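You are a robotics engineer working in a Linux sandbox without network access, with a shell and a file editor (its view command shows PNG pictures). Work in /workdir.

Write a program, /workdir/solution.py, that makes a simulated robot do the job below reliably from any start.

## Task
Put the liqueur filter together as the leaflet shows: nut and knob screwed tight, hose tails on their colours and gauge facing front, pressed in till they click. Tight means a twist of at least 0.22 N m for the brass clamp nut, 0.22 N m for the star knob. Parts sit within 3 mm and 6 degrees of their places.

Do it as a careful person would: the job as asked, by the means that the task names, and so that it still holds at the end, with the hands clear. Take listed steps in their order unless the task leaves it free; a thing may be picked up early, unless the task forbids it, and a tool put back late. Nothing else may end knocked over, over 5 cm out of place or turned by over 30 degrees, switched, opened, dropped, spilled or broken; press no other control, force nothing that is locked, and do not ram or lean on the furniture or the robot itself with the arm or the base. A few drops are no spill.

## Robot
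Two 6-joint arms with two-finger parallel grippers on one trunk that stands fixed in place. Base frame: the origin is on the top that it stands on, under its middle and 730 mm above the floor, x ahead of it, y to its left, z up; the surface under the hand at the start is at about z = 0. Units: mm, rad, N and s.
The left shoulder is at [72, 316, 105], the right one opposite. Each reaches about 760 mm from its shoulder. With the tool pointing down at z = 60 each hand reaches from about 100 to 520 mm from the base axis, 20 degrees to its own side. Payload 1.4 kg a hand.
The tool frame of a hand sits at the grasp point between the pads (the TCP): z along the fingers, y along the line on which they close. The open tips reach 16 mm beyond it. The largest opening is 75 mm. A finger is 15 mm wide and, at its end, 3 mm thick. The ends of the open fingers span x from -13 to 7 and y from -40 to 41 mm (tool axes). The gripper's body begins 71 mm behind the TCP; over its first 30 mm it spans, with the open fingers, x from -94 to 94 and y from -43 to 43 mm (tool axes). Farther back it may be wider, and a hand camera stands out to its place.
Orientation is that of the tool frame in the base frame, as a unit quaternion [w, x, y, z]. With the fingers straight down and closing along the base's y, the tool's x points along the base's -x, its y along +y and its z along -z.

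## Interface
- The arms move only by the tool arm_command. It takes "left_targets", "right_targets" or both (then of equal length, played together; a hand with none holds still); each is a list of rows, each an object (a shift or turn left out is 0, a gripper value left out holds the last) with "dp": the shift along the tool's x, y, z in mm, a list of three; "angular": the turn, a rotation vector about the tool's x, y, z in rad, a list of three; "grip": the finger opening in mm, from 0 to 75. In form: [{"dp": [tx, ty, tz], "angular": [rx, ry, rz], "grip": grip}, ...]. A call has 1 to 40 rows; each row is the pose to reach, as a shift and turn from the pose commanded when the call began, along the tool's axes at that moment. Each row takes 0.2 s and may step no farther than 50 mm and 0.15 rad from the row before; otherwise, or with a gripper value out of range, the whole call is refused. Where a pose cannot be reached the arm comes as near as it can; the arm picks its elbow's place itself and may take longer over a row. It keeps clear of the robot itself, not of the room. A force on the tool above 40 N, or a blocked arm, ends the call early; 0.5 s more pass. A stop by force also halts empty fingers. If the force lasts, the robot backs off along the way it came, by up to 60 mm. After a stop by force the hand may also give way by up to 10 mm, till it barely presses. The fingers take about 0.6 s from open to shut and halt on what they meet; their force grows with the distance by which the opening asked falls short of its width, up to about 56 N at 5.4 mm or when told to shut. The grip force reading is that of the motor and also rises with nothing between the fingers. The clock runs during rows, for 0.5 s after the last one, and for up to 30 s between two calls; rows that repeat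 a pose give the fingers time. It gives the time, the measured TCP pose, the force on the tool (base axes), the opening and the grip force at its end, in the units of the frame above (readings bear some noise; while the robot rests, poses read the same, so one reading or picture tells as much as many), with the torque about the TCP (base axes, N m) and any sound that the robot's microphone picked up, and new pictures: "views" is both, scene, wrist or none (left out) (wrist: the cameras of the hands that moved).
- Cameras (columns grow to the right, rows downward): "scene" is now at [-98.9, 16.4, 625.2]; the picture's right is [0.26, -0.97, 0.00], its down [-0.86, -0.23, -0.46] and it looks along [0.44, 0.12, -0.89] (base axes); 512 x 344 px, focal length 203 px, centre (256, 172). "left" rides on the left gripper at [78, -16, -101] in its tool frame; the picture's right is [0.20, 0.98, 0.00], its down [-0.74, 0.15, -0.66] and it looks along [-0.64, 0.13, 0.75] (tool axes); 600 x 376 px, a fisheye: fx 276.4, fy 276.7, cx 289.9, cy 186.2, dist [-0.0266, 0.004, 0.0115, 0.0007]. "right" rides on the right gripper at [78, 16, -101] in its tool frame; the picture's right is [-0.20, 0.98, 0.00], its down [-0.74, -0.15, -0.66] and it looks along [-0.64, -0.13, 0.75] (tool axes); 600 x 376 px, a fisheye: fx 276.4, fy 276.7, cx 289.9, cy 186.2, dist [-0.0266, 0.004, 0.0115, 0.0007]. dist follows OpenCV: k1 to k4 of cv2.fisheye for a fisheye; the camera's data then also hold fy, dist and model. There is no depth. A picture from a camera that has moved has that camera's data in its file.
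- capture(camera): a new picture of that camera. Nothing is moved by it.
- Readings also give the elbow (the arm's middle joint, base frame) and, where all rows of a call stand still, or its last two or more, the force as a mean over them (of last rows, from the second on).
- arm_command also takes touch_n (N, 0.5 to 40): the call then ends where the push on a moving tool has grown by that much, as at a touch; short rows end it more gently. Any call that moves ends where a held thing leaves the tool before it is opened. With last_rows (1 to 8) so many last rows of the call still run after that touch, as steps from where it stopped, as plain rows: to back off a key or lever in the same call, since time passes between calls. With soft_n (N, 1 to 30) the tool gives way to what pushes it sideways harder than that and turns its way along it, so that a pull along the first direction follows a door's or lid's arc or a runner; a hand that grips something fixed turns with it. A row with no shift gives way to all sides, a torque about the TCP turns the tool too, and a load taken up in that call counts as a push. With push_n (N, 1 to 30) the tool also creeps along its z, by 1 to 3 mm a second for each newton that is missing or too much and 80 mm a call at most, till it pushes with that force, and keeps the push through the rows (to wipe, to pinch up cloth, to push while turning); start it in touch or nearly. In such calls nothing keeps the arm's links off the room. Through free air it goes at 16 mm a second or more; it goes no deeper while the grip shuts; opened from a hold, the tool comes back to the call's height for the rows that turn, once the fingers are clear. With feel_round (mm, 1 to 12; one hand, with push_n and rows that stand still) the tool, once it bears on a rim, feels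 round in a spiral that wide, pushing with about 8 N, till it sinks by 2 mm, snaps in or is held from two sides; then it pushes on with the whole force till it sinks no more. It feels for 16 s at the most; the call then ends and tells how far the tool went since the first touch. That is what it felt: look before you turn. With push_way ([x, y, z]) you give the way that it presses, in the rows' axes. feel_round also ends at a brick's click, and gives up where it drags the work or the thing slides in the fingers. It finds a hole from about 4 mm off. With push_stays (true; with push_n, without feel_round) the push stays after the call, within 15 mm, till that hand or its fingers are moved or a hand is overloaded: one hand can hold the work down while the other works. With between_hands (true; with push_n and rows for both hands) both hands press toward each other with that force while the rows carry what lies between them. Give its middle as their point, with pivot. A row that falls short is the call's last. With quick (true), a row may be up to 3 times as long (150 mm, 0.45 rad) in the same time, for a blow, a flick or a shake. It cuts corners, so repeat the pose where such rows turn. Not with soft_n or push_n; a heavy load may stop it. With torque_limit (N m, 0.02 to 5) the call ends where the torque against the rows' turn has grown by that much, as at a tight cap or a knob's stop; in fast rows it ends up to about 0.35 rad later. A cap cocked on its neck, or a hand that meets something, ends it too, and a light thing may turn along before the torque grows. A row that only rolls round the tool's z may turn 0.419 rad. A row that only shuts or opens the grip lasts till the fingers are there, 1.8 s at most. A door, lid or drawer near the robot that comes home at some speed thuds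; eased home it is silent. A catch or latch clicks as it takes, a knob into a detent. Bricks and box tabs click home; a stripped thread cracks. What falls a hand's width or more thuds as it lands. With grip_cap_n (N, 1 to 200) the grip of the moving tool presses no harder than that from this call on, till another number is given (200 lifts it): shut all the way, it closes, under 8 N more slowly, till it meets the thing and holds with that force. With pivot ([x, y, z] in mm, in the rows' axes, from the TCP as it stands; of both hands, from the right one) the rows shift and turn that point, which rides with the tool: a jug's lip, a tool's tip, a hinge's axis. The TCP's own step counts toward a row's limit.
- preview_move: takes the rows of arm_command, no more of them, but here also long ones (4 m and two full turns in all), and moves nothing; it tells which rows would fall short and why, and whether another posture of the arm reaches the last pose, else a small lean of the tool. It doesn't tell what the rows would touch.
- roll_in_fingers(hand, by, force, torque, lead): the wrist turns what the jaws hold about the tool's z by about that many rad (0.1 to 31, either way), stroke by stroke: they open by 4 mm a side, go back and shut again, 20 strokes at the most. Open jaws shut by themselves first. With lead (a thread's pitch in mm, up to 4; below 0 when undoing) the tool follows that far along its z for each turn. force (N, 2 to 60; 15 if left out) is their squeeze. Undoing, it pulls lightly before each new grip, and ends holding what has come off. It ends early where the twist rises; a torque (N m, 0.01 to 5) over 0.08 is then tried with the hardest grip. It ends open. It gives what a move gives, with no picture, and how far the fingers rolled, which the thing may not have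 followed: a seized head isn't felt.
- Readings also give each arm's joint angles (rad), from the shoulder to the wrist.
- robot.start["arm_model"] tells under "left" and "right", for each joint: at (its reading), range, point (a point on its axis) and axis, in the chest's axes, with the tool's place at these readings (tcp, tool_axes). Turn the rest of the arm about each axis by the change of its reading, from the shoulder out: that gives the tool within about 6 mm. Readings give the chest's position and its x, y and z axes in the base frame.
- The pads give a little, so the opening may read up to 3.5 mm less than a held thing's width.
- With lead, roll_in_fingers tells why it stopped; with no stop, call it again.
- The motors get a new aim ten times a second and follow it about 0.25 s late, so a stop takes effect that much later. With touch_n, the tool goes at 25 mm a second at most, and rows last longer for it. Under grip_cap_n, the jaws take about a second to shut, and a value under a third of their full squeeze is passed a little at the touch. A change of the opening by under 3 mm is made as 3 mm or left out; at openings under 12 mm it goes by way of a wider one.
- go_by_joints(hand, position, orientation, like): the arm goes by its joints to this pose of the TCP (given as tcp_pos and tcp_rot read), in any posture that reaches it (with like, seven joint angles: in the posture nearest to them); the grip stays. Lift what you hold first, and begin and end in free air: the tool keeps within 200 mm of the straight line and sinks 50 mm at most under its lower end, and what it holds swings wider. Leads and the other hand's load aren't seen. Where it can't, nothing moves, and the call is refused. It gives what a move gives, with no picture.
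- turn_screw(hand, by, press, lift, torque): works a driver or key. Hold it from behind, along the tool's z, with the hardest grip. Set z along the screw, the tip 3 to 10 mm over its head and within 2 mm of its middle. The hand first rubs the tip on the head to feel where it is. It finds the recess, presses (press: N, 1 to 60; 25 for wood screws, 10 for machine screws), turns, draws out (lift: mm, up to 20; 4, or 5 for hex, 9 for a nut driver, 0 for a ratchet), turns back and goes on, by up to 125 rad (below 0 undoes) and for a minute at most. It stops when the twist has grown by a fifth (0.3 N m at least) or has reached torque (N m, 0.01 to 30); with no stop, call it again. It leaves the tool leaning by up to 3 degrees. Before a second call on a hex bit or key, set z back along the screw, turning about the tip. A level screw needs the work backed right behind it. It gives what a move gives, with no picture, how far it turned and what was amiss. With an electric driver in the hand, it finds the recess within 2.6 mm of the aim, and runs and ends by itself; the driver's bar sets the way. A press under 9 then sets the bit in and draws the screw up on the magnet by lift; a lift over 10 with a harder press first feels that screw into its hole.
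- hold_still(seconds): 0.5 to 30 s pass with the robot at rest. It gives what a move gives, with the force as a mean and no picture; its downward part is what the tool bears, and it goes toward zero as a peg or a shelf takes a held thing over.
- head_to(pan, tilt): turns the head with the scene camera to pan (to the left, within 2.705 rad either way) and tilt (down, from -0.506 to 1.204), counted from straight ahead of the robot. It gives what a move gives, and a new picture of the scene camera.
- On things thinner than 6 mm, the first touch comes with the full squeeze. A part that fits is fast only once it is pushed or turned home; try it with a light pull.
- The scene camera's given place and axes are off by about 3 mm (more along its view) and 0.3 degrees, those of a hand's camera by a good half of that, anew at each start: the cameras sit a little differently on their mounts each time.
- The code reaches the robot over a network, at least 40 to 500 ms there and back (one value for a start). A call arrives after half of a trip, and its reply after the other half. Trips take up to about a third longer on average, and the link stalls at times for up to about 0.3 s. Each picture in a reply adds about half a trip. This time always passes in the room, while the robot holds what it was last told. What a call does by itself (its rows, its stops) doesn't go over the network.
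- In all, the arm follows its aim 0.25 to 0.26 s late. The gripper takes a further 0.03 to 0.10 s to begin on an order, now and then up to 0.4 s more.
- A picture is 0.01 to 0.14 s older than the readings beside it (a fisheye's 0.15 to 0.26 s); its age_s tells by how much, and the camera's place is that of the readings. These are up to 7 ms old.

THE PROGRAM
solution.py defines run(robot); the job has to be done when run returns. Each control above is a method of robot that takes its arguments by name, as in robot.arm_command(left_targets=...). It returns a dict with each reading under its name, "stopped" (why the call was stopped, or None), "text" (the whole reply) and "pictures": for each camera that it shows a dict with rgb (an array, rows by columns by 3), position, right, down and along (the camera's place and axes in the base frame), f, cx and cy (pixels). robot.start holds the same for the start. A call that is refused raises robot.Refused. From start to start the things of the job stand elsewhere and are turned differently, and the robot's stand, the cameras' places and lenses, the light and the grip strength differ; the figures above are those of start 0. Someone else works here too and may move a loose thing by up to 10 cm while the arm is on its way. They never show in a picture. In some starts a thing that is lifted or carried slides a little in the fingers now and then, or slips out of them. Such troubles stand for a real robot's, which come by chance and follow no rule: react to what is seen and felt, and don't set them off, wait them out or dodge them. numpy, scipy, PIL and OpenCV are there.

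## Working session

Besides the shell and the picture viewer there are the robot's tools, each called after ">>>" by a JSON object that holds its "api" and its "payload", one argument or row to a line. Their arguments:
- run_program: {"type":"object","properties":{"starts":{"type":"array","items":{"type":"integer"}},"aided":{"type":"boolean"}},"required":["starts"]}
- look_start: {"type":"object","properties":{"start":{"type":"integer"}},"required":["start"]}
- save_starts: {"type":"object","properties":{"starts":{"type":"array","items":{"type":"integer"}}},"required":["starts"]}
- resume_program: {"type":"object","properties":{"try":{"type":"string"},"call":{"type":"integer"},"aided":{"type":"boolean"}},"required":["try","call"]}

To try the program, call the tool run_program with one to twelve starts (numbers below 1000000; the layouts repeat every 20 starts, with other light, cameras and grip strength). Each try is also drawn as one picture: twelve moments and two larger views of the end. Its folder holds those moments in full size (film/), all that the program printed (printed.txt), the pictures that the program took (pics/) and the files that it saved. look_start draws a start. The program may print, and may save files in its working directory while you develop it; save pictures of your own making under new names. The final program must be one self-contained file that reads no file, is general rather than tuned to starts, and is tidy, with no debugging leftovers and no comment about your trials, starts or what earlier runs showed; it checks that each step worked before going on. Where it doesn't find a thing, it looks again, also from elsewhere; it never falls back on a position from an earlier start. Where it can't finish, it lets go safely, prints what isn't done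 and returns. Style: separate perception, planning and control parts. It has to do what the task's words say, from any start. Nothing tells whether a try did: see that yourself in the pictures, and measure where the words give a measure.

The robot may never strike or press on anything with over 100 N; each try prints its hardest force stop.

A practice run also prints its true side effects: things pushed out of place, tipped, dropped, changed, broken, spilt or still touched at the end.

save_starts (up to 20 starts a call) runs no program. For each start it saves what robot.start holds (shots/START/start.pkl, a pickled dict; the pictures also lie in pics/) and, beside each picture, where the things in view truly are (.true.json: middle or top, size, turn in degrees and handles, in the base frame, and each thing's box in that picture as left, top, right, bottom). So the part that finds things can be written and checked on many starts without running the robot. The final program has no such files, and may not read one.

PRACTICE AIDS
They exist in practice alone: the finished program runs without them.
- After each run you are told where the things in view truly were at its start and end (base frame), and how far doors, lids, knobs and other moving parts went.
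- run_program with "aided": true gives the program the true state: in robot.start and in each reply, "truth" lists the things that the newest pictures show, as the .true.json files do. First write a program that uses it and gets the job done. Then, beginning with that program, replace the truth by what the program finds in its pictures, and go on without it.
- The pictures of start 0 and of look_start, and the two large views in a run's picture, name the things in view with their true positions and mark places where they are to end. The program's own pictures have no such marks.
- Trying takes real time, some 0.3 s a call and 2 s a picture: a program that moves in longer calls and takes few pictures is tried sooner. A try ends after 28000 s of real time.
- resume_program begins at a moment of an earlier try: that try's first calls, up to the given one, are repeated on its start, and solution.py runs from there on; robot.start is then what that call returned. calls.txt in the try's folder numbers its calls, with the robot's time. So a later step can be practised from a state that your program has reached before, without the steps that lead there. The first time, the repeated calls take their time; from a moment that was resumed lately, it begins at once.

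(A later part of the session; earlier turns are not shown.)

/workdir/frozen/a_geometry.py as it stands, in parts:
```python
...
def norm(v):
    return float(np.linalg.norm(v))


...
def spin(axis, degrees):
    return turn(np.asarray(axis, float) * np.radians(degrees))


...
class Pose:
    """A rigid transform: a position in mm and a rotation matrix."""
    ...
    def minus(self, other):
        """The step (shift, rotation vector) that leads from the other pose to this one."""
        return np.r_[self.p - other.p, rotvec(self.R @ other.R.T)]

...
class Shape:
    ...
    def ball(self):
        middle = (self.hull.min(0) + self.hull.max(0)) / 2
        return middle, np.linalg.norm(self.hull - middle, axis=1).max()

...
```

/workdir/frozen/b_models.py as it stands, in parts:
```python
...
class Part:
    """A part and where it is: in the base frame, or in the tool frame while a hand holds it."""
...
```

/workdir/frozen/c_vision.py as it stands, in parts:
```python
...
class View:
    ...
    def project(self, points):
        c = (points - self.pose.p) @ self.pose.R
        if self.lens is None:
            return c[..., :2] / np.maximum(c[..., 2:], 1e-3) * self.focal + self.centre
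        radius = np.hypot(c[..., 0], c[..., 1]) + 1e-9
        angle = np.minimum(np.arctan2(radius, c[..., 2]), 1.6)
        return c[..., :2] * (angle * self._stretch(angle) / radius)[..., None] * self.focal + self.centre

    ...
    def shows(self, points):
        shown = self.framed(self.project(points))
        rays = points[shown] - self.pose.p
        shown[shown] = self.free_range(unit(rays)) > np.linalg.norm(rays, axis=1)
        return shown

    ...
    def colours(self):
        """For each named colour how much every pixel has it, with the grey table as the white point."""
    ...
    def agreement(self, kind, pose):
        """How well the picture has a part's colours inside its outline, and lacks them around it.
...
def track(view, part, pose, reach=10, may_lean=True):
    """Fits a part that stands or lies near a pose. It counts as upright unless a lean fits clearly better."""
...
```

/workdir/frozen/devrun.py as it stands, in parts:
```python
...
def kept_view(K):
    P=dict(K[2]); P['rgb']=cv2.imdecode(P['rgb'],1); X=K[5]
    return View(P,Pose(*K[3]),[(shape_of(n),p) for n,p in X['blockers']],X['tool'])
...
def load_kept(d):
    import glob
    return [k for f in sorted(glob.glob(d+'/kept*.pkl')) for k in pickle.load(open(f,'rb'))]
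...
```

```bash
cd /workdir && cat src/c_vision.py | sed -n 1,345p
```

```text
from b_models import *
# ======================================================================================
# Perception
# ======================================================================================


CELL, SPOT_HEIGHT = 4, 20
TABLE_X, TABLE_Y, TABLE_REACH = (-100, 540), (-760, 680), 500


@lru_cache(maxsize=None)
def table_grid(z, cell):
    x, y = np.mgrid[TABLE_X[0]:TABLE_X[1]:cell, TABLE_Y[0]:TABLE_Y[1]:cell]
    return np.stack([x, y, np.full(x.shape, z)], -1).astype(float)


def camera_pose(picture):
    axes = np.c_[picture["right"], picture["down"], picture["along"]]
    return Pose(picture["position"], Rotation.from_matrix(axes).as_matrix())


def spread(across, height, tilt, yaw):
    """How far a pose may be off, in mm and degrees."""
    return np.r_[across, across, height, np.radians([tilt, tilt, yaw])]


@dataclass
class Sighting:
    """A fitted pose, the share of its edge points that were met, their share in sight and their number."""

    pose: Pose
    support: float = 0.0
    share: float = 0.0
    count: int = 0
    covariance: np.ndarray = None
    score: float = 0.0

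    @property
    def evidence(self):
        return self.count * (self.support - 0.3)


class View:
    """A picture, the place of its camera and the known things that may hide others in it.

    A hand camera's view also has the tool's pose, and the arm with its joint angles as they read.
    """

    FISHEYE_RADIUS = 292

    def __init__(self, picture, pose, blockers=(), tool=None, arm=None, angles=None):
        self.picture, self.rgb, self.pose = picture, picture["rgb"], pose
        self.blockers, self.tool, self.arm, self.angles = list(blockers), tool, arm, angles
        self.focal = vec(picture["f"], picture.get("fy", picture["f"]))
        self.centre = vec(picture["cx"], picture["cy"])
        self.lens, self.seen_cells, self.outlines = picture.get("dist"), {}, []

    def _stretch(self, angle):
        return np.polyval([*self.lens[::-1], 1], angle ** 2)

    def project(self, points):
        c = (points - self.pose.p) @ self.pose.R
        if self.lens is None:
            return c[..., :2] / np.maximum(c[..., 2:], 1e-3) * self.focal + self.centre
        radius = np.hypot(c[..., 0], c[..., 1]) + 1e-9
        angle = np.minimum(np.arctan2(radius, c[..., 2]), 1.6)
        return c[..., :2] * (angle * self._stretch(angle) / radius)[..., None] * self.focal + self.centre

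    def rays(self, pixels):
        xy = (pixels - self.centre) / self.focal
        depth = np.ones(xy.shape[:-1])
        if self.lens is not None:
            angle = radius = np.linalg.norm(xy, axis=-1) + 1e-9
            for _ in range(5):
                angle = radius / self._stretch(angle)
            depth = radius / np.tan(angle)
        return unit(np.concatenate([xy, depth[..., None]], axis=-1)) @ self.pose.R.T

    def framed(self, pixels):
        inside = (pixels > 3).all(-1) & (pixels < vec(*self.rgb.shape[1::-1]) - 4).all(-1)
        if self.lens is not None:
            inside &= np.linalg.norm(pixels - self.centre, axis=-1) < self.FISHEYE_RADIUS
        return inside

    def hidden_by(self, shape, pose):
        """Counts a thing, once, among the blockers. Gives the view."""
        self.blockers = [blocker for blocker in self.blockers if blocker[0] is not shape] + [(shape, pose)]
        return self

    def free_range(self, rays, grow=1.5):
        """How far rays go before they meet one of the blockers."""
        ranges = np.full(len(rays), 1e5)
        for shape, at in self.blockers:
            middle, radius = at(shape.ball[0]) - self.pose.p, shape.ball[1] + grow
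            near = middle @ middle - np.maximum(rays @ middle, 0) ** 2 < radius ** 2
            if near.any():
                ranges[near] = np.minimum(ranges[near], shape.entry(at.inv(self.pose.p), rays[near] @ at.R, grow))
        return ranges

    def shows(self, points):
        shown = self.framed(self.project(points))
        rays = points[shown] - self.pose.p
        shown[shown] = self.free_range(unit(rays)) > np.linalg.norm(rays, axis=1)
        return shown

    def at_height(self, ray, z):
        return self.pose.p + ray * (z - self.pose.p[2]) / min(ray[2], -1e-3)

    @cached_property
    def colours(self):
        """For each named colour how much every pixel has it, with the grey table as the white point."""
        rgb = cv2.GaussianBlur(self.rgb, (0, 0), 0.6).astype(np.float32)
        points = table_grid(0, 16).reshape(-1, 3)
        points = points[(points[:, 0] > 60) & (points[:, 0] < 450) & (np.abs(points[:, 1]) < 480)]
        columns, rows = self.project(points[self.shows(points)]).round().astype(int).T
        samples = rgb[rows, columns] if len(rows) > 120 else rgb[8:150:6, 80:-80:6].reshape(-1, 3)
        greys = samples[(samples.min(1) > 0.72 * samples.max(1)) & (samples.max(1) > 70)]
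        grey = np.median(greys, axis=0) if len(greys) > 20 else np.full(3, 160, np.float32)
        grey = np.clip(grey, 0.9 * grey.mean(), 1.1 * grey.mean())
        hue, strength, value = cv2.split(cv2.cvtColor(rgb / grey, cv2.COLOR_RGB2HSV))

        def over(x, level, width):
            return np.clip((x - level) / width + 0.5, 0, 1)

        def hued(middle, half, least):
            near = 1 - over(np.abs(wrap(hue - middle)), half, 5)
            return near * over(strength, least, 0.12) * over(value, 0.15, 0.1)

        pale = 1 - over(strength, 0.22, 0.1)
        white = min(1.13, 235 / float(grey.max()))
        return {"red": hued(3, 17, 0.48), "teal": hued(178, 24, 0.28), "blue": hued(222, 16, 0.42),
                "gold": hued(40, 13, 0.58), "yellow": hued(53, 10, 0.5), "green": hued(108, 30, 0.35),
                "wood": hued(33, 9, 0.24) * (1 - over(strength, 0.6, 0.1)),
                "white": pale * over(value, white, 0.16), "light": pale * over(value, 0.62, 0.15),
                "dark": (1 - over(strength, 0.38, 0.1)) * (1 - over(value, 0.6, 0.16))}

    def from_above(self, image, z, cell):
        """An image laid out on the table's grid as if all of it were at height z."""
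        pixels = self.project(table_grid(z, cell)).astype(np.float32)
        return cv2.remap(image, pixels[..., 0], pixels[..., 1], cv2.INTER_LINEAR)

    def sees(self, z=SPOT_HEIGHT):
        """Which cells of the table's grid are in sight at a height."""
        if z not in self.seen_cells:
            points = table_grid(z, CELL)
            shown = np.linalg.norm(points - self.pose.p, axis=-1) < (1100 if self.lens is None else 520)
            shown[shown] = self.shows(points[shown])
            self.seen_cells[z] = shown.astype(np.float32)
        return self.seen_cells[z]

    def agreement(self, kind, pose):
        """How well the picture has a part's colours inside its outline, and lacks them around it.

        No part is green, so green close by tells of a print, like that on the tea towel.
        """
        pixels = self.project(pose(kind.shape.hull))
        low, high = pixels.min(0) - 5, pixels.max(0) + 5
        pixels = low + np.mgrid[0:1:22j, 0:1:22j].reshape(2, -1).T * (high - low)
        pixels = pixels[self.framed(pixels)].round()
        if len(pixels) < 20:
            return 0.0
        rays, (columns, rows) = self.rays(pixels), pixels.astype(int).T
        solids = kind.shape.solids
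        ranges = np.array([s.entry(pose.inv(self.pose.p), rays @ pose.R) for s in solids])
        met, first = np.isfinite(ranges.min(0)), ranges.argmin(0)
        clear = self.free_range(rays) > np.where(met, ranges.min(0), norm(pose.p - self.pose.p))
        scores, weights = [], []
        for i, solid in enumerate(solids):
            own = met & clear & (first == i)
            if solid.colour and own.any():
                scores.append(self.colours[solid.colour][rows[own], columns[own]].mean())
                weights.append(min(own.sum(), 25))
        around = ~met & clear
        if not scores:
            return 0.0
        spill = self.colours[kind.colours[0]][rows[around], columns[around]].mean() if around.any() else 0
        printed = self.colours["green"][rows, columns].mean()
        return float(np.average(scores, weights=weights) - 0.5 * spill - 3 * printed)

    @cached_property
    def gradients(self):
        smooth = cv2.GaussianBlur(self.rgb.astype(np.float32), (0, 0), 0.7)
        return cv2.Sobel(smooth, -1, 1, 0, scale=1 / 8), cv2.Sobel(smooth, -1, 0, 1, scale=1 / 8)

    def visible_edges(self, shape, pose):
        """The shape's edge points that are in sight, their tangents, and what share of it they are."""
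        eye = pose.inv(self.pose.p)
        points, tangents = shape.edges(eye)
        if shape.solids:
            facing = shape.entry(eye, unit(points - eye), -0.25) > np.linalg.norm(points - eye, axis=1) - 1.2
            points, tangents = points[facing], tangents[facing]
        shown = self.shows(pose(points))
        return points[shown], tangents[shown], shown.sum() / max(len(shown), 1)

    def outline(self, pose, points, tangents):
        pixels = self.project(pose(points))
        along = unit(self.project(pose(points + 0.3 * tangents)) - pixels)
        return pixels, np.c_[-along[:, 1], along[:, 0]]

    def contrast(self, pixels, normals):
        """The strength of edges across the given normals, for a row of pixels per normal."""
        pixels = pixels.astype(np.float32)
        gx, gy = (cv2.remap(g, pixels[..., 0], pixels[..., 1], cv2.INTER_LINEAR) for g in self.gradients)
        nx, ny = normals.astype(np.float32).T[:, :, None, None]
        across, along = gx * nx + gy * ny, gy * nx - gx * ny
        return np.maximum(np.linalg.norm(across, axis=-1) - 0.7 * np.linalg.norm(along, axis=-1), 0)

    def slide(self, shape, pose, reach, step=2, most=160):
        """Moves a pose across the picture to where its edges fit best. Gives the score and the pose."""
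        points, tangents, _ = self.visible_edges(shape, pose)
        if len(points) < 8:
            return 0.0, pose
        some = slice(None, None, len(points) // most + 1)
        pixels, normals = self.outline(pose, points[some], tangents[some])
        shifts = np.mgrid[-reach:reach + 1:step, -reach:reach + 1:step].reshape(2, -1).T
        strength = self.contrast(pixels[:, None] + shifts, normals)
        scores = (strength / (strength + 6)).mean(0)
        middle = pixels.mean(0)
        start, end = self.rays(middle), self.rays(middle + shifts[scores.argmax()])
        distance = norm(pose(points).mean(0) - self.pose.p)
        if reach > 12:
            return scores.max(), pose.turned(swing(start, end), self.pose.p)
        return scores.max(), pose.shifted((end - start) * distance)

    def match(self, pose, points, tangents, span):
        """For each edge point the likeliest edge in the picture within a span, with a weight."""
        pixels, normals = self.outline(pose, points, tangents)
        offsets = np.arange(-span - 0.5, span + 0.6, 0.5)
        strength = self.contrast(pixels[:, None] + offsets[:, None] * normals[:, None], normals)
        strength = cv2.GaussianBlur(strength, (3, 1), 0)
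        inner = strength[:, 1:-1]
        peaks = (inner >= strength[:, :-2]) & (inner > strength[:, 2:])
        scores = peaks * inner / (inner + 10) * np.exp(-0.5 * (offsets[1:-1] / (0.6 * span)) ** 2)
        best, rows = scores.argmax(1) + 1, np.arange(len(points))
        a, b, c = (strength[rows, best + i] for i in (-1, 0, 1))
        offset = offsets[best] + 0.25 * np.clip((a - c) / np.minimum(a - 2 * b + c, -1e-6), -1, 1)
        return pixels + offset[:, None] * normals, normals, (scores.max(1) > 0) * b * b / (b * b + 12)

    def fit(self, shape, pose, sigma, spans=(5, 4, 3, 2, 2), prior=None, axes=np.eye(3)):
        """Fits a pose to the picture's edges, searching fewer pixels around them in each round.

        Sigma tells how far the pose may be from the prior one, along and about some axes.
        """
        prior, nudges = prior or pose, vec(0.1, 0.1, 0.1, 1e-3, 1e-3, 1e-3)
        root = np.kron(np.eye(2), axes) / sigma
        certainty = root @ root.T
        for span in spans:
            points, tangents, share = self.visible_edges(shape, pose)
            if len(points) < 8:
                return Sighting(pose)
            targets, normals, weights = self.match(pose, points, tangents, span)

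            def misses(trial):
                return ((self.project(trial(points)) - targets) * normals).sum(1)

            errors = misses(pose)
            slopes = np.stack([misses(pose.stepped(n)) - errors for n in np.diag(nudges)], 1) / nudges
            step, off = np.zeros(6), pose.minus(prior)
            for _ in range(5):
                trust = 2 * weights / (1 + ((errors + slopes @ step) / (0.25 * span)) ** 2)
                covariance = np.linalg.inv(slopes.T @ (slopes * trust[:, None]) + certainty)
                step = -covariance @ (slopes.T @ (trust * errors) + certainty @ off)
            pose = pose.stepped(step)
        return Sighting(pose, float((weights * (np.abs(misses(pose)) < 1)).mean()), share, len(points), covariance)

    def seek(self, shape, pose, sigma, reach=30, rolls=(0,)):
        """Fits a pose that may be far off because the camera's place is uncertain."""
        sight = unit(pose.p - self.pose.p)
        trials = [self.slide(shape, pose.turned(spin(sight, roll), self.pose.p), reach) for roll in rolls]
        return self.fit(shape, max(trials, key=lambda trial: trial[0])[1], sigma, (7, 6, 5, 4, 3, 2, 2))


def offsets_around(radius, cell):
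    half = int(radius / cell) + 1
    x, y = np.mgrid[-half:half + 1, -half:half + 1] * float(cell)
    return np.hypot(x, y), np.arctan2(y, x)


def peaks(scores, points, apart, least, near, reach, most):
    """The grid points of the highest local maxima, optionally only those near a place."""
    tops = (scores >= cv2.dilate(scores, np.ones((apart, apart), np.uint8))) & (scores > least)
    if near is not None:
        tops &= np.linalg.norm((points - near)[..., :2], axis=-1) < reach
    return points[tops][np.argsort(-scores[tops])[:most]]


def colour_spots(view, colour, radii, z, near, reach, most):
    """Sight rays to the spots at a height that have a colour between two radii and lack it around them."""
    seen = view.sees(z)
    image = view.from_above(view.colours[colour], z, CELL) * seen
    distance, _ = offsets_around(radii[1] + 20, CELL)

    def mean(inner, outer):
        kernel = ((distance >= inner) & (distance <= outer)).astype(np.float32)
        kernel /= kernel.sum()
        return cv2.filter2D(image, -1, kernel) / np.maximum(cv2.filter2D(seen, -1, kernel), 0.6)

    scores = cv2.GaussianBlur(mean(*radii) - 0.8 * mean(radii[1] + 8, radii[1] + 20), (0, 0), 0.7)
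    points = peaks(scores, table_grid(z, CELL), 7, 0.22, near, reach, most)
    return unit(points - view.pose.p)


def neck_spots(view, near, reach, most=6):
    """Sight rays to where the circles of the clear bowl's neck and shoulder may be."""
    scores = 0
    for z, radii, weight in ((110, (5.8, 13.3), 1.0), (90, (37,), 0.7)):
        image = view.from_above(view.rgb.astype(np.float32), z, 2)
        gx, gy = cv2.Sobel(image, -1, 0, 1, scale=1 / 8), cv2.Sobel(image, -1, 1, 0, scale=1 / 8)
        energy = (gx * gx + gy * gy).sum(-1) + 30
        doubled = ((gx * gx - gy * gy).sum(-1) / energy, 2 * (gx * gy).sum(-1) / energy)
        for radius in radii:
            distance, angle = offsets_around(radius + 3, 2)
            ring = np.exp(-0.5 * ((distance - radius) / 1.2) ** 2)
            for field, wave in zip(doubled, (np.cos, np.sin)):
                scores = scores + weight * cv2.filter2D(field, -1, ring * wave(2 * angle) / ring.sum())
    points = table_grid(110, 2)
    scores *= view.framed(view.project(points)) & (np.linalg.norm(points - view.pose.p, axis=-1) < 420)
    points = peaks(scores, points, 11, 0.6, near, reach, 3 * most)
    return unit(points[view.shows(points)][:most] - view.pose.p)


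def judge(view, kind, sighting):
    """Scores a sighting; zero if the edges or the colours do not bear it out."""
    colour = view.agreement(kind, sighting.pose) if kind.colours else 0.8
    good = sighting.support >= kind.support and colour >= 0.55 and sighting.share >= 0.4
    sighting.score = good * (sighting.support + colour) / 2 * (0.8 + 0.2 * sighting.share)
    return sighting


def face_on(eye):
    """How squarely an eye, given in the gauge's frame, sees its front or its back."""
    return abs(unit(eye - UP * GAUGE.middle)[1])


def facing(views, kind, pose):
    """The pose or, for the gauge, its half turn: whichever has the dial where views of its front or back show it."""
    flipped = pose @ Pose(R=spin(UP, 180))
    views = [view for view in views if kind is GAUGE and face_on(pose.inv(view.pose.p)) > 0.24]
    lead = sum(view.agreement(kind, flipped) - view.agreement(kind, pose) for view in views)
    return flipped if lead > 0.15 else pose


def plausibility(kind, pose):
    """Less than one for a part that would hang in the air on its side."""
    return 1.0 if pose.tilt < 20 else float(np.interp(pose(kind.shape.hull)[:, 2].min(), (11, 17), (1, 0.8)))
```

```bash
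cd /workdir && cat src/c_vision.py | sed -n 345,660p
```

```text
    return 1.0 if pose.tilt < 20 else float(np.interp(pose(kind.shape.hull)[:, 2].min(), (11, 17), (1, 0.8)))


def refit(view, kind, pose, sigma, reach=6, axes=np.eye(3)):
    """Fits a part that should be close to a pose. A disc is also tried nearer, as its last groove can pass for its rim."""
    guesses = [pose] + [pose.shifted(unit(view.pose.p - pose.p) * 5)] * (kind is DISC)
    starts = [view.slide(kind.shape, guess, reach, 1 if reach < 8 else 2)[1] for guess in guesses]
    fits = [view.fit(kind.shape, start, sigma, (4, 3, 3, 2, 2), pose, axes) for start in starts]
    seen = max(fits, key=lambda fit: fit.support)
    seen.pose = facing([view], kind, seen.pose)
    return judge(view, kind, seen)


def like(part, pose):
    """The pose, for a round part without the turn about its axis that nobody can see."""
    return Pose(pose.p, swing(part.pose.axis, pose.axis) @ part.pose.R) if part.kind.round else pose


def squared(kind, pose):
    """The pose, for a round part that is not upright turned about its axis so that its y is level."""
    if not kind.round or not 5 < pose.tilt < 175:
        return pose
    across = unit(cross(UP, pose.axis))
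    return Pose(pose.p, np.c_[cross(across, pose.axis), across, pose.axis])


def track(view, part, pose, reach=10, may_lean=True):
    """Fits a part that stands or lies near a pose. It counts as upright unless a lean fits clearly better."""
    kind = part.kind
    seen = refit(view, kind, pose, spread(5, 3, 7, 10), reach)
    if seen.pose.tilt < (14 if may_lean else 25):
        erect = seen.pose.turned(swing(seen.pose.axis, UP), seen.pose(kind.shape.ball[0]))
        standing = refit(view, kind, erect, spread(5, 3, 0.2, 10), 3)
        seen = standing if seen.pose.tilt < 7 or standing.support > seen.support - (0.07 if may_lean else 0.25) else seen
    seen.pose = like(part, seen.pose)
    seen.score *= plausibility(kind, seen.pose)
    return seen


def track_load(view, load):
    """Fits the part in the hand. It counts as unmoved unless a slide fits clearly better.

    A fitting shows so few edges that it has to fit badly before a slide is considered.
    """
    expected = view.tool @ load.pose
    tilt, enough = (1.2, 0.42) if load.kind in FITTINGS else (0.5, 0.72)
    seen = refit(view, load.kind, expected, spread(2.5, 2.5, tilt, 0.8), 5)
    if seen.support < enough:
        pivoted = [expected.turned(spin(view.tool.R[:, 1], angle), view.tool(PAD_POINT)) for angle in range(-42, 43, 6)]
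        slid = sorted((view.slide(load.kind.shape, pose, 20) for pose in pivoted), key=lambda trial: -trial[0])
        sigma = np.r_[3, 3, 3, np.radians([2 * tilt, 4, 2 * tilt])]
        fits = [refit(view, load.kind, pose, sigma, 2, view.tool.R) for _, pose in slid[:3]]
        better = [fit for fit in fits if fit.support > seen.support + 0.12 and fit.evidence > 1.1 * seen.evidence]
        seen = max([seen] + better, key=lambda fit: fit.evidence)
    return seen


def along_ray(view, ray, rests, point):
    """Resting poses, each shifted level so that a point of the part lies on a sight ray."""
    return [rest.shifted(view.at_height(ray, rest(point)[2]) - rest(point)) for rest in rests]


def rested(view, kind, pose, floor):
    """A part's pose, moved along the line of sight up out of what it lies on or, for a fitting, onto the rack."""
    middle, points = pose(UP * kind.middle), pose(kind.shape.hull)
    lowest = points[:, 2].min()
    lift = max(np.quantile(floor(points[points[:, 2] < lowest + 1.5], 0.1), 0.7) - lowest, 0)
    if kind in FITTINGS and pose.tilt < 15 and pose.p[2] < RACK_TOP + 10:
        lift = RACK_TOP - pose.p[2]
    return pose.shifted((view.pose.p - middle) * lift / (view.pose.p[2] - middle[2]))


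def best_fits(view, kind, guesses, reach=3):
    """The best of some guesses at a part's pose, each of which may be off by a reach in mm."""
    scale = view.focal[0] / norm(guesses[0].p - view.pose.p)
    sigma = spread(8, 4, 6 if len(guesses) < 5 else 12, 12)
    if kind.colours and reach < 8:
        matches = np.array([view.agreement(kind, guess) for guess in guesses])
        guesses = [guesses[i] for i in np.argsort(-matches)[:18] if matches[i] > 0.3]
    slid = sorted((view.slide(kind.shape, guess, int(2 + reach * scale), 1 + int(scale)) for guess in guesses),
                  key=lambda trial: -trial[0])
    spans = (5, 4, 3, 3, 2, 2) if scale > 1 else (3, 2, 2, 2)
    fits = [judge(view, kind, view.fit(kind.shape, pose, sigma, spans)) for _, pose in slid[:4 if reach < 8 else 10]]
    for fit in fits:
        fit.score *= plausibility(kind, fit.pose)
    return sorted((fit for fit in fits if fit.score), key=lambda fit: -fit.score)[:1 if kind.round else 2]


def find_parts(view, kind, things, near=None, reach=130, rests=None, floor=0.0):
    """The parts of a kind that a picture shows apart from the known things, the surest first."""
    most, z = kind.count + 6, floor + (SPOT_HEIGHT if kind.colours else 110)
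    rests = [rest.shifted(UP * floor) for rest in rests or kind.rests]
    if near is not None and kind.colours:
        near = view.at_height(unit(near - view.pose.p), z)
    rays = [ray for colour in kind.colours for ray in colour_spots(view, colour, kind.radii, z, near, reach, most)]
    found = []
    for ray in rays if kind.colours else neck_spots(view, near, reach):
        spot = view.at_height(ray, z)
        if spot[0] < TABLE_REACH and all(shape.distance(at.inv(spot[None]))[0] > 2 for shape, at in things):
            guesses = along_ray(view, ray, rests, UP * kind.middle)
            guesses += along_ray(view, ray, [rest for rest in rests if kind is GAUGE and rest.tilt < 10], UP * 52)
            found += best_fits(view, kind, guesses)
    return sorted((fit for fit in found if not overlaps(kind, fit.pose, things)), key=lambda fit: -fit.score)


def overlaps(kind, pose, things):
    """Whether a part at a pose would take up the room of a known thing."""
    points = pose(kind.shape.skin)
    middle, radius = pose(kind.shape.ball[0]), kind.shape.ball[1]
    for shape, at in things:
        if norm(at(shape.ball[0]) - middle) < shape.ball[1] + radius:
            if (shape.distance(at.inv(points)) < 1).mean() > 0.2 or norm(flat(at(shape.ball[0]) - middle)) < 18:
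                return True
    return False


def changes(before, after, within):
    """Sight rays to where two views from one place differ within an area, apart from what their outlines cover."""
    lights = [np.log(cv2.GaussianBlur(view.rgb.astype(np.float32), (0, 0), 0.8) + 15) for view in (before, after)]
    changed = (np.abs(lights[1] - lights[0]).max(-1) > 0.12).astype(np.float32)
    for points in before.outlines + after.outlines:
        outline = cv2.convexHull(after.project(points).round().astype(np.int32))
        cv2.fillConvexPoly(changed, outline, 0)
        cv2.polylines(changed, [outline], True, 0, 5)
    blobs = (cv2.GaussianBlur(changed, (0, 0), 2) > 0.4).astype(np.uint8)
    _, _, stats, middles = cv2.connectedComponentsWithStats(blobs)
    rays = [after.rays(middles[i]) for i in 1 + np.argsort(-stats[1:, 4]) if stats[i, 4] > 12]
    places = [after.at_height(ray, SPOT_HEIGHT) for ray in rays]
    return [ray for ray, place in zip(rays, places) if place[0] < TABLE_REACH + 30 and within(place)]


def guesses_after_fall(views, kind, things, base, head, rays):
    """Poses in which a part may have come to rest, also on the base and along some sight rays of the head."""
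    fits = []
    for view in views:
        if kind.colours:
            fits += find_parts(view, kind, things, rests=kind.falls)
            fits += find_parts(view, kind, things, base(UP * DECK), 110, kind.falls, DECK)
        for ray in rays:
            over_base = BASE.distance(base.inv(head.at_height(ray, DECK + 10)[None]))[0] < 20
            for floor in (0, DECK)[:1 + over_base]:
                guesses = along_ray(head, ray, [fall.shifted(UP * floor) for fall in kind.falls], kind.shape.ball[0])
                if view.framed(view.project(guesses[0].p)):
                    fits += [fit for fit in best_fits(view, kind, guesses, 18) if not overlaps(kind, fit.pose, things)]
    if kind in FITTINGS:
        seats = [base @ Pose(port + LOOSE_IN_PORT[kind], spin(UP, yaw)) for port in PORTS.values()
                 for yaw in range(0, 1 if kind.round else 180, 20)]
        fits += [track(view, Part(kind, seat), seat) for view in views for seat in seats if not overlaps(kind, seat, things)]
    return [fit for fit in fits if fit.score]


def find_hanging(views, kind, base):
    """The disc or pad that has caught on one of the rod's shoulders, level or tipped; or None."""
    leans = [(0, 0)] + list(product((14, 28), range(0, 360, 45)))
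    guesses = [base @ Pose(UP * (z - tilt / 6), spin(UP, yaw) @ spin(EY, tilt))
               for z in (SLEEVE_TOP, THREAD_TOP) for tilt, yaw in leans]
    views = [view.hidden_by(BASE, base) for view in views]
    guesses.sort(key=lambda guess: -sum(view.slide(kind.shape, guess, 4, 1)[0] for view in views))
    fits = [refit(view, kind, guess, spread(2, 2, 7, 7), 4) for view in views for guess in guesses[:4]]
    note("hanging", [(round(fit.score, 2), round(fit.support, 2), base.inv(fit.pose.p), round(fit.pose.tilt)) for fit in fits])
    best = max(fits, key=lambda fit: fit.score, default=None)
    return Part(kind, squared(kind, best.pose)) if best and best.score > 0.55 else None


def inventory(views, kind, things, count, table, guesses=(), doubts=()):
    """Up to so many parts of a kind on the table that several views bear out and that are none of the known things.

    The guesses are tried besides the usual resting poses. Places in doubt count for less.
    """
    proposals = [*guesses, *(fit for view in views for fit in find_parts(view, kind, things))]
    tried, rated = [], []
    for pose in (fit.pose for fit in sorted(proposals, key=lambda fit: -fit.score)):
        middle = pose(kind.shape.ball[0])
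        if not table.within(middle) or any(norm(middle - p) < 12 and between(pose.axis, axis) < 25 for p, axis in tried):
            continue
        tried.append((middle, pose.axis))
        votes = []
        for view in views:
            scale = view.focal[0] / norm(middle - view.pose.p)
            share = view.shows(pose(kind.shape.hull[::5])).mean()
            if scale > 0.5 and share > 0.6:
                votes.append((track(view, Part(kind, pose), pose, 7, kind not in FITTINGS), (scale * share) ** 2, view))
        total = sum(weight for _, weight, _ in votes)
        rating = sum(fit.score * weight for fit, weight, _ in votes) / (total + 0.25)
        rating *= 0.7 ** sum(norm(middle - place) < 15 for place in doubts)
        note("rate", kind.name, middle, round(pose.tilt), rating, len(votes))
        if rating > 0.3:
            best, _, view = max(votes, key=lambda vote: vote[0].score * vote[1] ** 0.3)
            rated.append((rating, rested(view, kind, best.pose, table.floor)))
    parts = []
    for rating, pose in sorted(rated, key=lambda option: -option[0]):
        if len(parts) < count and not overlaps(kind, pose, [(kind.shape, part.pose) for part in parts]):
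            parts.append(Part(kind, squared(kind, facing(views, kind, pose)), sure=rating > 0.55))
    return parts


def find_boards(views, parts):
    """The shapes and poses of the two wooden boards, on which most of the parts lie."""
    seen = sum(view.sees() for view in views)
    wood = sum(view.from_above(view.colours["wood"], BOARD_TOP, CELL) * view.sees() for view in views)
    wood, points = wood / np.maximum(seen, 1), table_grid(0, CELL)
    distance, angle = offsets_around(215, CELL)
    options = []
    for shape in (DISC_BOARD, BOWL_BOARD):
        half_x, half_y, _ = shape.hull.max(0)
        scores, yaws = [], np.arange(-20, 21, 2)
        for yaw in np.radians(yaws):
            out = np.maximum(distance * np.abs(np.cos(angle - yaw)) - half_x, distance * np.abs(np.sin(angle - yaw)) - half_y)
            inside, outside = (out < 0) & (out > -20), (out > 0) & (out < 20)
            scores.append(cv2.filter2D(wood, -1, inside / inside.sum() - outside / outside.sum()))
        fields = np.dstack([points, yaws[np.argmax(scores, 0)], np.max(scores, 0)])
        options.append([(found[4] + 0.04 * sum(norm(flat(part.middle - found[:3])) < 150 for part in parts),
                         shape, Pose(found[:3], spin(UP, found[3])))
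                        for found in peaks(fields[..., 4], fields, 25, 0.15, None, 0, 6)])
    pairs = [pair for pair in product(*options) if norm(pair[0][2].p - pair[1][2].p) > 240]
    note("boards", [[(round(float(o[0]), 2), *o[2].p[:2].astype(int).tolist()) for o in own[:3]] for own in options])
    return [board[1:] for board in max(pairs, key=lambda pair: pair[0][0] + pair[1][0], default=())]


def find_base(view, shape, last=None):
    """The level base that best fits a picture: where it was last, or at a pair of a bluish and a yellowish ring."""
    light = np.log(view.rgb.astype(np.float32) + 20)
    blueness = view.from_above(light[..., 2] - light[..., :2].mean(-1), DECK, 3)
    distance, _ = offsets_around(24, 3)
    ring, around = (distance > 6) & (distance < 14), (distance > 18) & (distance < 24)
    rings = cv2.filter2D(blueness, -1, ring / ring.sum() - around / around.sum())
    points = table_grid(DECK, 3)
    rings *= view.framed(view.project(points))
    span = PORTS["yellow tail"] - PORTS["blue tail"]
    trials = []
    for blue in peaks(rings, points, 7, 0.03, None, 0, 80):
        for yellow in peaks(-rings, points, 7, 0.03, blue, norm(span) + 12, 30):
            if norm(yellow - blue) > norm(span) - 12:
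                R = spin(UP, heading(yellow - blue))
                trials.append(view.slide(BASE, Pose((blue + yellow) / 2 - R @ (PORTS["blue tail"] + span / 2), R), 1, 1))
    trials.sort(key=lambda trial: -trial[0])
    starts = [pose for _, pose in trials[:5]] + ([view.slide(shape, last, 3, 1)[1]] if last else [])
    fits = [view.fit(shape, Pose(flat(pose.p), pose.R), spread(10, 0.2, 0.1, 8), (4, 3, 2, 2)) for pose in starts]
    best = max(fits, key=lambda fit: fit.support, default=None)
    return best if best and best.support > 0.55 else None


def camera_mount(hand, given, views):
    """The camera's true place on the gripper, from the outline of the open fingers."""
    fingers = Shape().add(hand_shape(hand, 75).points, hand_shape(hand, 75).tangents)
    steps = []
    for view in views:
        bare = View(view.picture, given)
        _, start = bare.slide(fingers, Pose(), 8, 1)
        steps.append(bare.fit(fingers, start, spread(5, 5, 0.15, 0.15), prior=Pose()).pose.minus(Pose()))
    return Pose().stepped(np.median(steps, axis=0)).inv @ given


def landmarks(views):
    """For each disc, pad or seal that several views show, its sight rays in those views' tool frames."""
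    groups = []
    for view, kind in product(views, (DISC, PAD, SEAL)):
        for fit in find_parts(view, kind, []):
            middle = fit.pose(kind.shape.ball[0])
            group = next((rays for other, place, rays in groups if other is kind and norm(place - middle) < 30), None)
            if group is None:
                groups.append((kind, middle, []))
                group = groups[-1][2]
            if fit.share > 0.8 and fit.score > 0.7:
                group.append((view, unit(middle - view.pose.p) @ view.tool.R))
    return [rays for _, _, rays in groups if len(rays) > 1]


def ray_misses(eyes, rays):
    """The angles by which rays pass the point that is nearest to them all."""
    across = np.eye(3) - rays[:, :, None] * rays[:, None]
    sights = np.linalg.solve(across.sum(0), np.einsum("ijk,ik->j", across, eyes)) - eyes
    return np.cross(rays, unit(sights))


def arm_errors(arms, sightings, base, marks=()):
    """Each arm's joint offsets and shift with which all sightings of the base and of landmarks agree.

    The wrist joints may be off by several degrees, but in front of the shoulder the tool's
    position reads nearly right, which ties the shift to the offsets.
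    """
    weights = []
    for view, seen in sightings:
        lever = np.eye(6)
        lever[:3, 3:] = np.cross(np.eye(3), seen.pose.p - view.tool.p).T
        covariance = 6 * seen.covariance + lever @ np.diag(spread(0.9, 1.1, 0.22, 0.22) ** 2) @ lever.T
        weights.append(np.linalg.inv(np.linalg.cholesky(covariance)))
    homes = [Pose(arm.model.foot + vec(336, 0, 122), DOWN) for arm in arms]
    postures = [arm.model.solve(home) for arm, home in zip(arms, homes)]
    views = {view for view, _ in sightings} | {view for mark in marks for view, _ in mark}
    sigma = np.r_[4, 4, 0.35, np.tile([0.005, 0.006, 0.007, 0.05, 0.05, 0.05, 2, 2, 2], len(arms))]

    def unpack(x):
        errors = {}
        for arm, home, q, own in zip(arms, homes, postures, x[3:].reshape(-1, 9)):
            errors[arm] = own[:6], own[6:] + home.p - arm.model.pose(q + own[:6] * [0, 0, 0, 1, 1, 1]).p
        return errors, Pose(base.p + vec(x[0], x[1], 0), spin(UP, x[2]) @ base.R)

    def misfit(x):
        errors, standing = unpack(x)
        tools = {view: view.arm.model.pose(view.angles + errors[view.arm][0]).shifted(errors[view.arm][1]) for view in views}
        misses = [weight @ (tools[view] @ view.tool.inv @ seen.pose).minus(standing)
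                  for (view, seen), weight in zip(sightings, weights)]
        for mark in marks:
            eyes, rays = zip(*((tools[view](view.arm.mount.p), tools[view].R @ ray) for view, ray in mark))
            misses += list(ray_misses(np.array(eyes), np.array(rays)) / 0.005)
        return np.concatenate([x / sigma] + [miss / (1 + miss @ miss / 16) ** 0.35 for miss in misses])

    return unpack(least_squares(misfit, np.zeros(len(sigma)), x_scale=sigma).x)
```

```bash
cd /workdir && cat show.py; cat > t90.py <<'E'
import sys; from devrun import *
run=sys.argv[1]; kind=globals()[sys.argv[2]]; c=vec(*eval(sys.argv[3])); rng=eval(sys.argv[4])
K=load_kept('runs/%s_start%s'%tuple(run.split('s')))
tiles=[]
for i in rng:
    if i>=len(K): break
    v=kept_view(K[i]); 
    if not v.shows(c[None])[0] or norm(c-v.pose.p)>500: continue
    pose=Pose(c-UP*kind.shape.ball[0][2],spin(UP,float(sys.argv[5])))
    s=track(v,Part(kind,pose),pose,7)
    px=v.project(s.pose(kind.shape.ball[0])); r=int(v.focal[0]/norm(c-v.pose.p)*kind.shape.ball[1]*2)
    print(i,'d%.0f sup %.2f share %.2f agree %.2f score %.2f'%(norm(c-v.pose.p),s.support,s.share,v.agreement(kind,s.pose) if kind.colours else 0,s.score),s.pose.minus(pose)*DEG)
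    im=cv2.getRectSubPix(v.rgb,(2*r,2*r),tuple(map(float,px)))
    t=cv2.resize(im,(200,200),interpolation=cv2.INTER_NEAREST)
    if kind.colours:
        m=cv2.getRectSubPix((v.colours[kind.colours[0]]*255).astype(np.uint8),(2*r,2*r),tuple(map(float,px)))
        t=np.vstack([t,np.dstack([cv2.resize(m,(200,200),interpolation=cv2.INTER_NEAREST)]*3)])
    cv2.putText(t,str(i),(2,14),0,.5,(255,0,0),1); tiles.append(t)
tiles=tiles[:14]; tiles+=[tiles[0]*0]*(-len(tiles)%7)
cv2.imwrite('v/a.png',np.vstack([np.hstack(tiles[i:i+7]) for i in range(0,len(tiles),7)])[...,::-1])
E
python3 t90.py 058s424 NUT "(252,290,15)" "range(0,137)" 1
```

```text
"""show.py RUN pics [cols size crop]: sheet of kept pictures with overlays"""
import sys,glob,pickle,cv2,numpy as np; sys.path.insert(0,"/workdir/src")
from dev import sheet
def show(specs,cols=4,size=400,R=None,marks=True):
    ims=[]
    for spec in specs.split('+'):
        run,idx=spec.split(':'); d=sorted(glob.glob(f'/workdir/runs/{run.replace("s","_start")}'))[-1]; K=[k for f in sorted(glob.glob(d+'/kept*.pkl')) for k in pickle.load(open(f,'rb'))]
        for i in (range(len(K)) if idx=='all' else [j for a in idx.split(',') for j in (range(int(a.split('-')[0]),min(len(K),int(a.split('-')[-1])+1)))]):
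            _,tag,P,_,U=K[i][:5]; rgb=cv2.imdecode(P['rgb'],1); A=np.vstack(U) if U and sum(map(len,U)) else None
            c=(A.min(0)+A.max(0))/2 if A is not None else np.array([290,200.]); r=R or (max(50,(A.max(0)-A.min(0)).max()*.8) if A is not None else 190)
            k=size/2/r; M=np.array([[k,0,size/2-k*c[0]],[0,k,size/2-k*c[1]]]); im=cv2.warpAffine(rgb,M,(size,size),flags=cv2.INTER_CUBIC)
            if A is not None and marks:
                for u in A[::2]*k+M[:,2]: cv2.circle(im,tuple((u*4).round().astype(int)),3,(255,0,255),-1,cv2.LINE_AA,2)
            cv2.putText(im,f'{run}:{i} {tag}',(3,14),0,.45,(255,255,0),1,cv2.LINE_AA); ims.append(im)
    sheet(ims,min(cols,len(ims)),'/workdir/v/a.png')
if __name__=='__main__':
    a=sys.argv[1:]; show(a[0],*[int(x) for x in a[1:]])
3 d499 sup 0.92 share 1.00 agree 0.92 score 0.92 [-0.1  3.1 -0.2 -0.   0.  -0. ]
4 d493 sup 0.93 share 1.00 agree 0.93 score 0.93 [ 0.1  4.8  2.1 -0.   0.  -0. ]
6 d329 sup 0.97 share 0.63 agree 0.96 score 0.89 [ 2.1  0.9  0.4 -0.   0.   0. ]
7 d284 sup 0.88 share 1.00 agree 0.50 score 0.00 [ 0.3 -0.6  0.6  0.  -0.  -0. ]
15 d277 sup 0.90 share 1.00 agree 0.18 score 0.00 [-0.9 -0.1  0.5  0.   0.   0. ]
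20 d314 sup 0.90 share 1.00 agree 0.97 score 0.93 [0.  0.5 0.6 0.  0.  0. ]
21 d277 sup 0.89 share 1.00 agree 0.27 score 0.00 [-0.1 -1.1  0.3  0.   0.   0. ]
27 d250 sup 0.92 share 0.60 agree 0.88 score 0.83 [ 2.   0.1 -2.  -0.  -0.   0. ]
28 d316 sup 0.87 share 1.00 agree 0.35 score 0.00 [-0.3  1.3 -0.9 -0.   0.  -0. ]
29 d294 sup 0.89 share 1.00 agree 0.80 score 0.84 [-0.1 -0.   0.5  0.  -0.  -0. ]
80 d129 sup 0.87 share 0.46 agree 0.97 score 0.82 [ 1.6 -0.3  1.8  0.   0.   0. ]
101 d180 sup 0.83 share 0.53 agree 0.98 score 0.82 [ 0.4 -0.9  0.9  0.   0.  -0. ]
102 d150 sup 0.86 share 0.66 agree 0.97 score 0.85 [ 1.3 -1.6  2.   0.  -0.   0. ]
125 d316 sup 0.89 share 1.00 agree 0.96 score 0.92 [0.2 0.5 0.8 0.  0.  0. ]
126 d276 sup 0.90 share 1.00 agree 0.24 score 0.00 [-0.1 -0.4  1.2  0.   0.   0. ]
132 d249 sup 0.91 share 0.61 agree 0.86 score 0.82 [ 2.3  0.6 -0.5 -0.  -0.   0. ]
133 d318 sup 0.89 share 1.00 agree 0.34 score 0.00 [-0.1  1.3 -1.6 -0.   0.   0. ]
134 d293 sup 0.89 share 1.00 agree 0.77 score 0.83 [-0.1  0.3  1.   0.  -0.   0. ]
```

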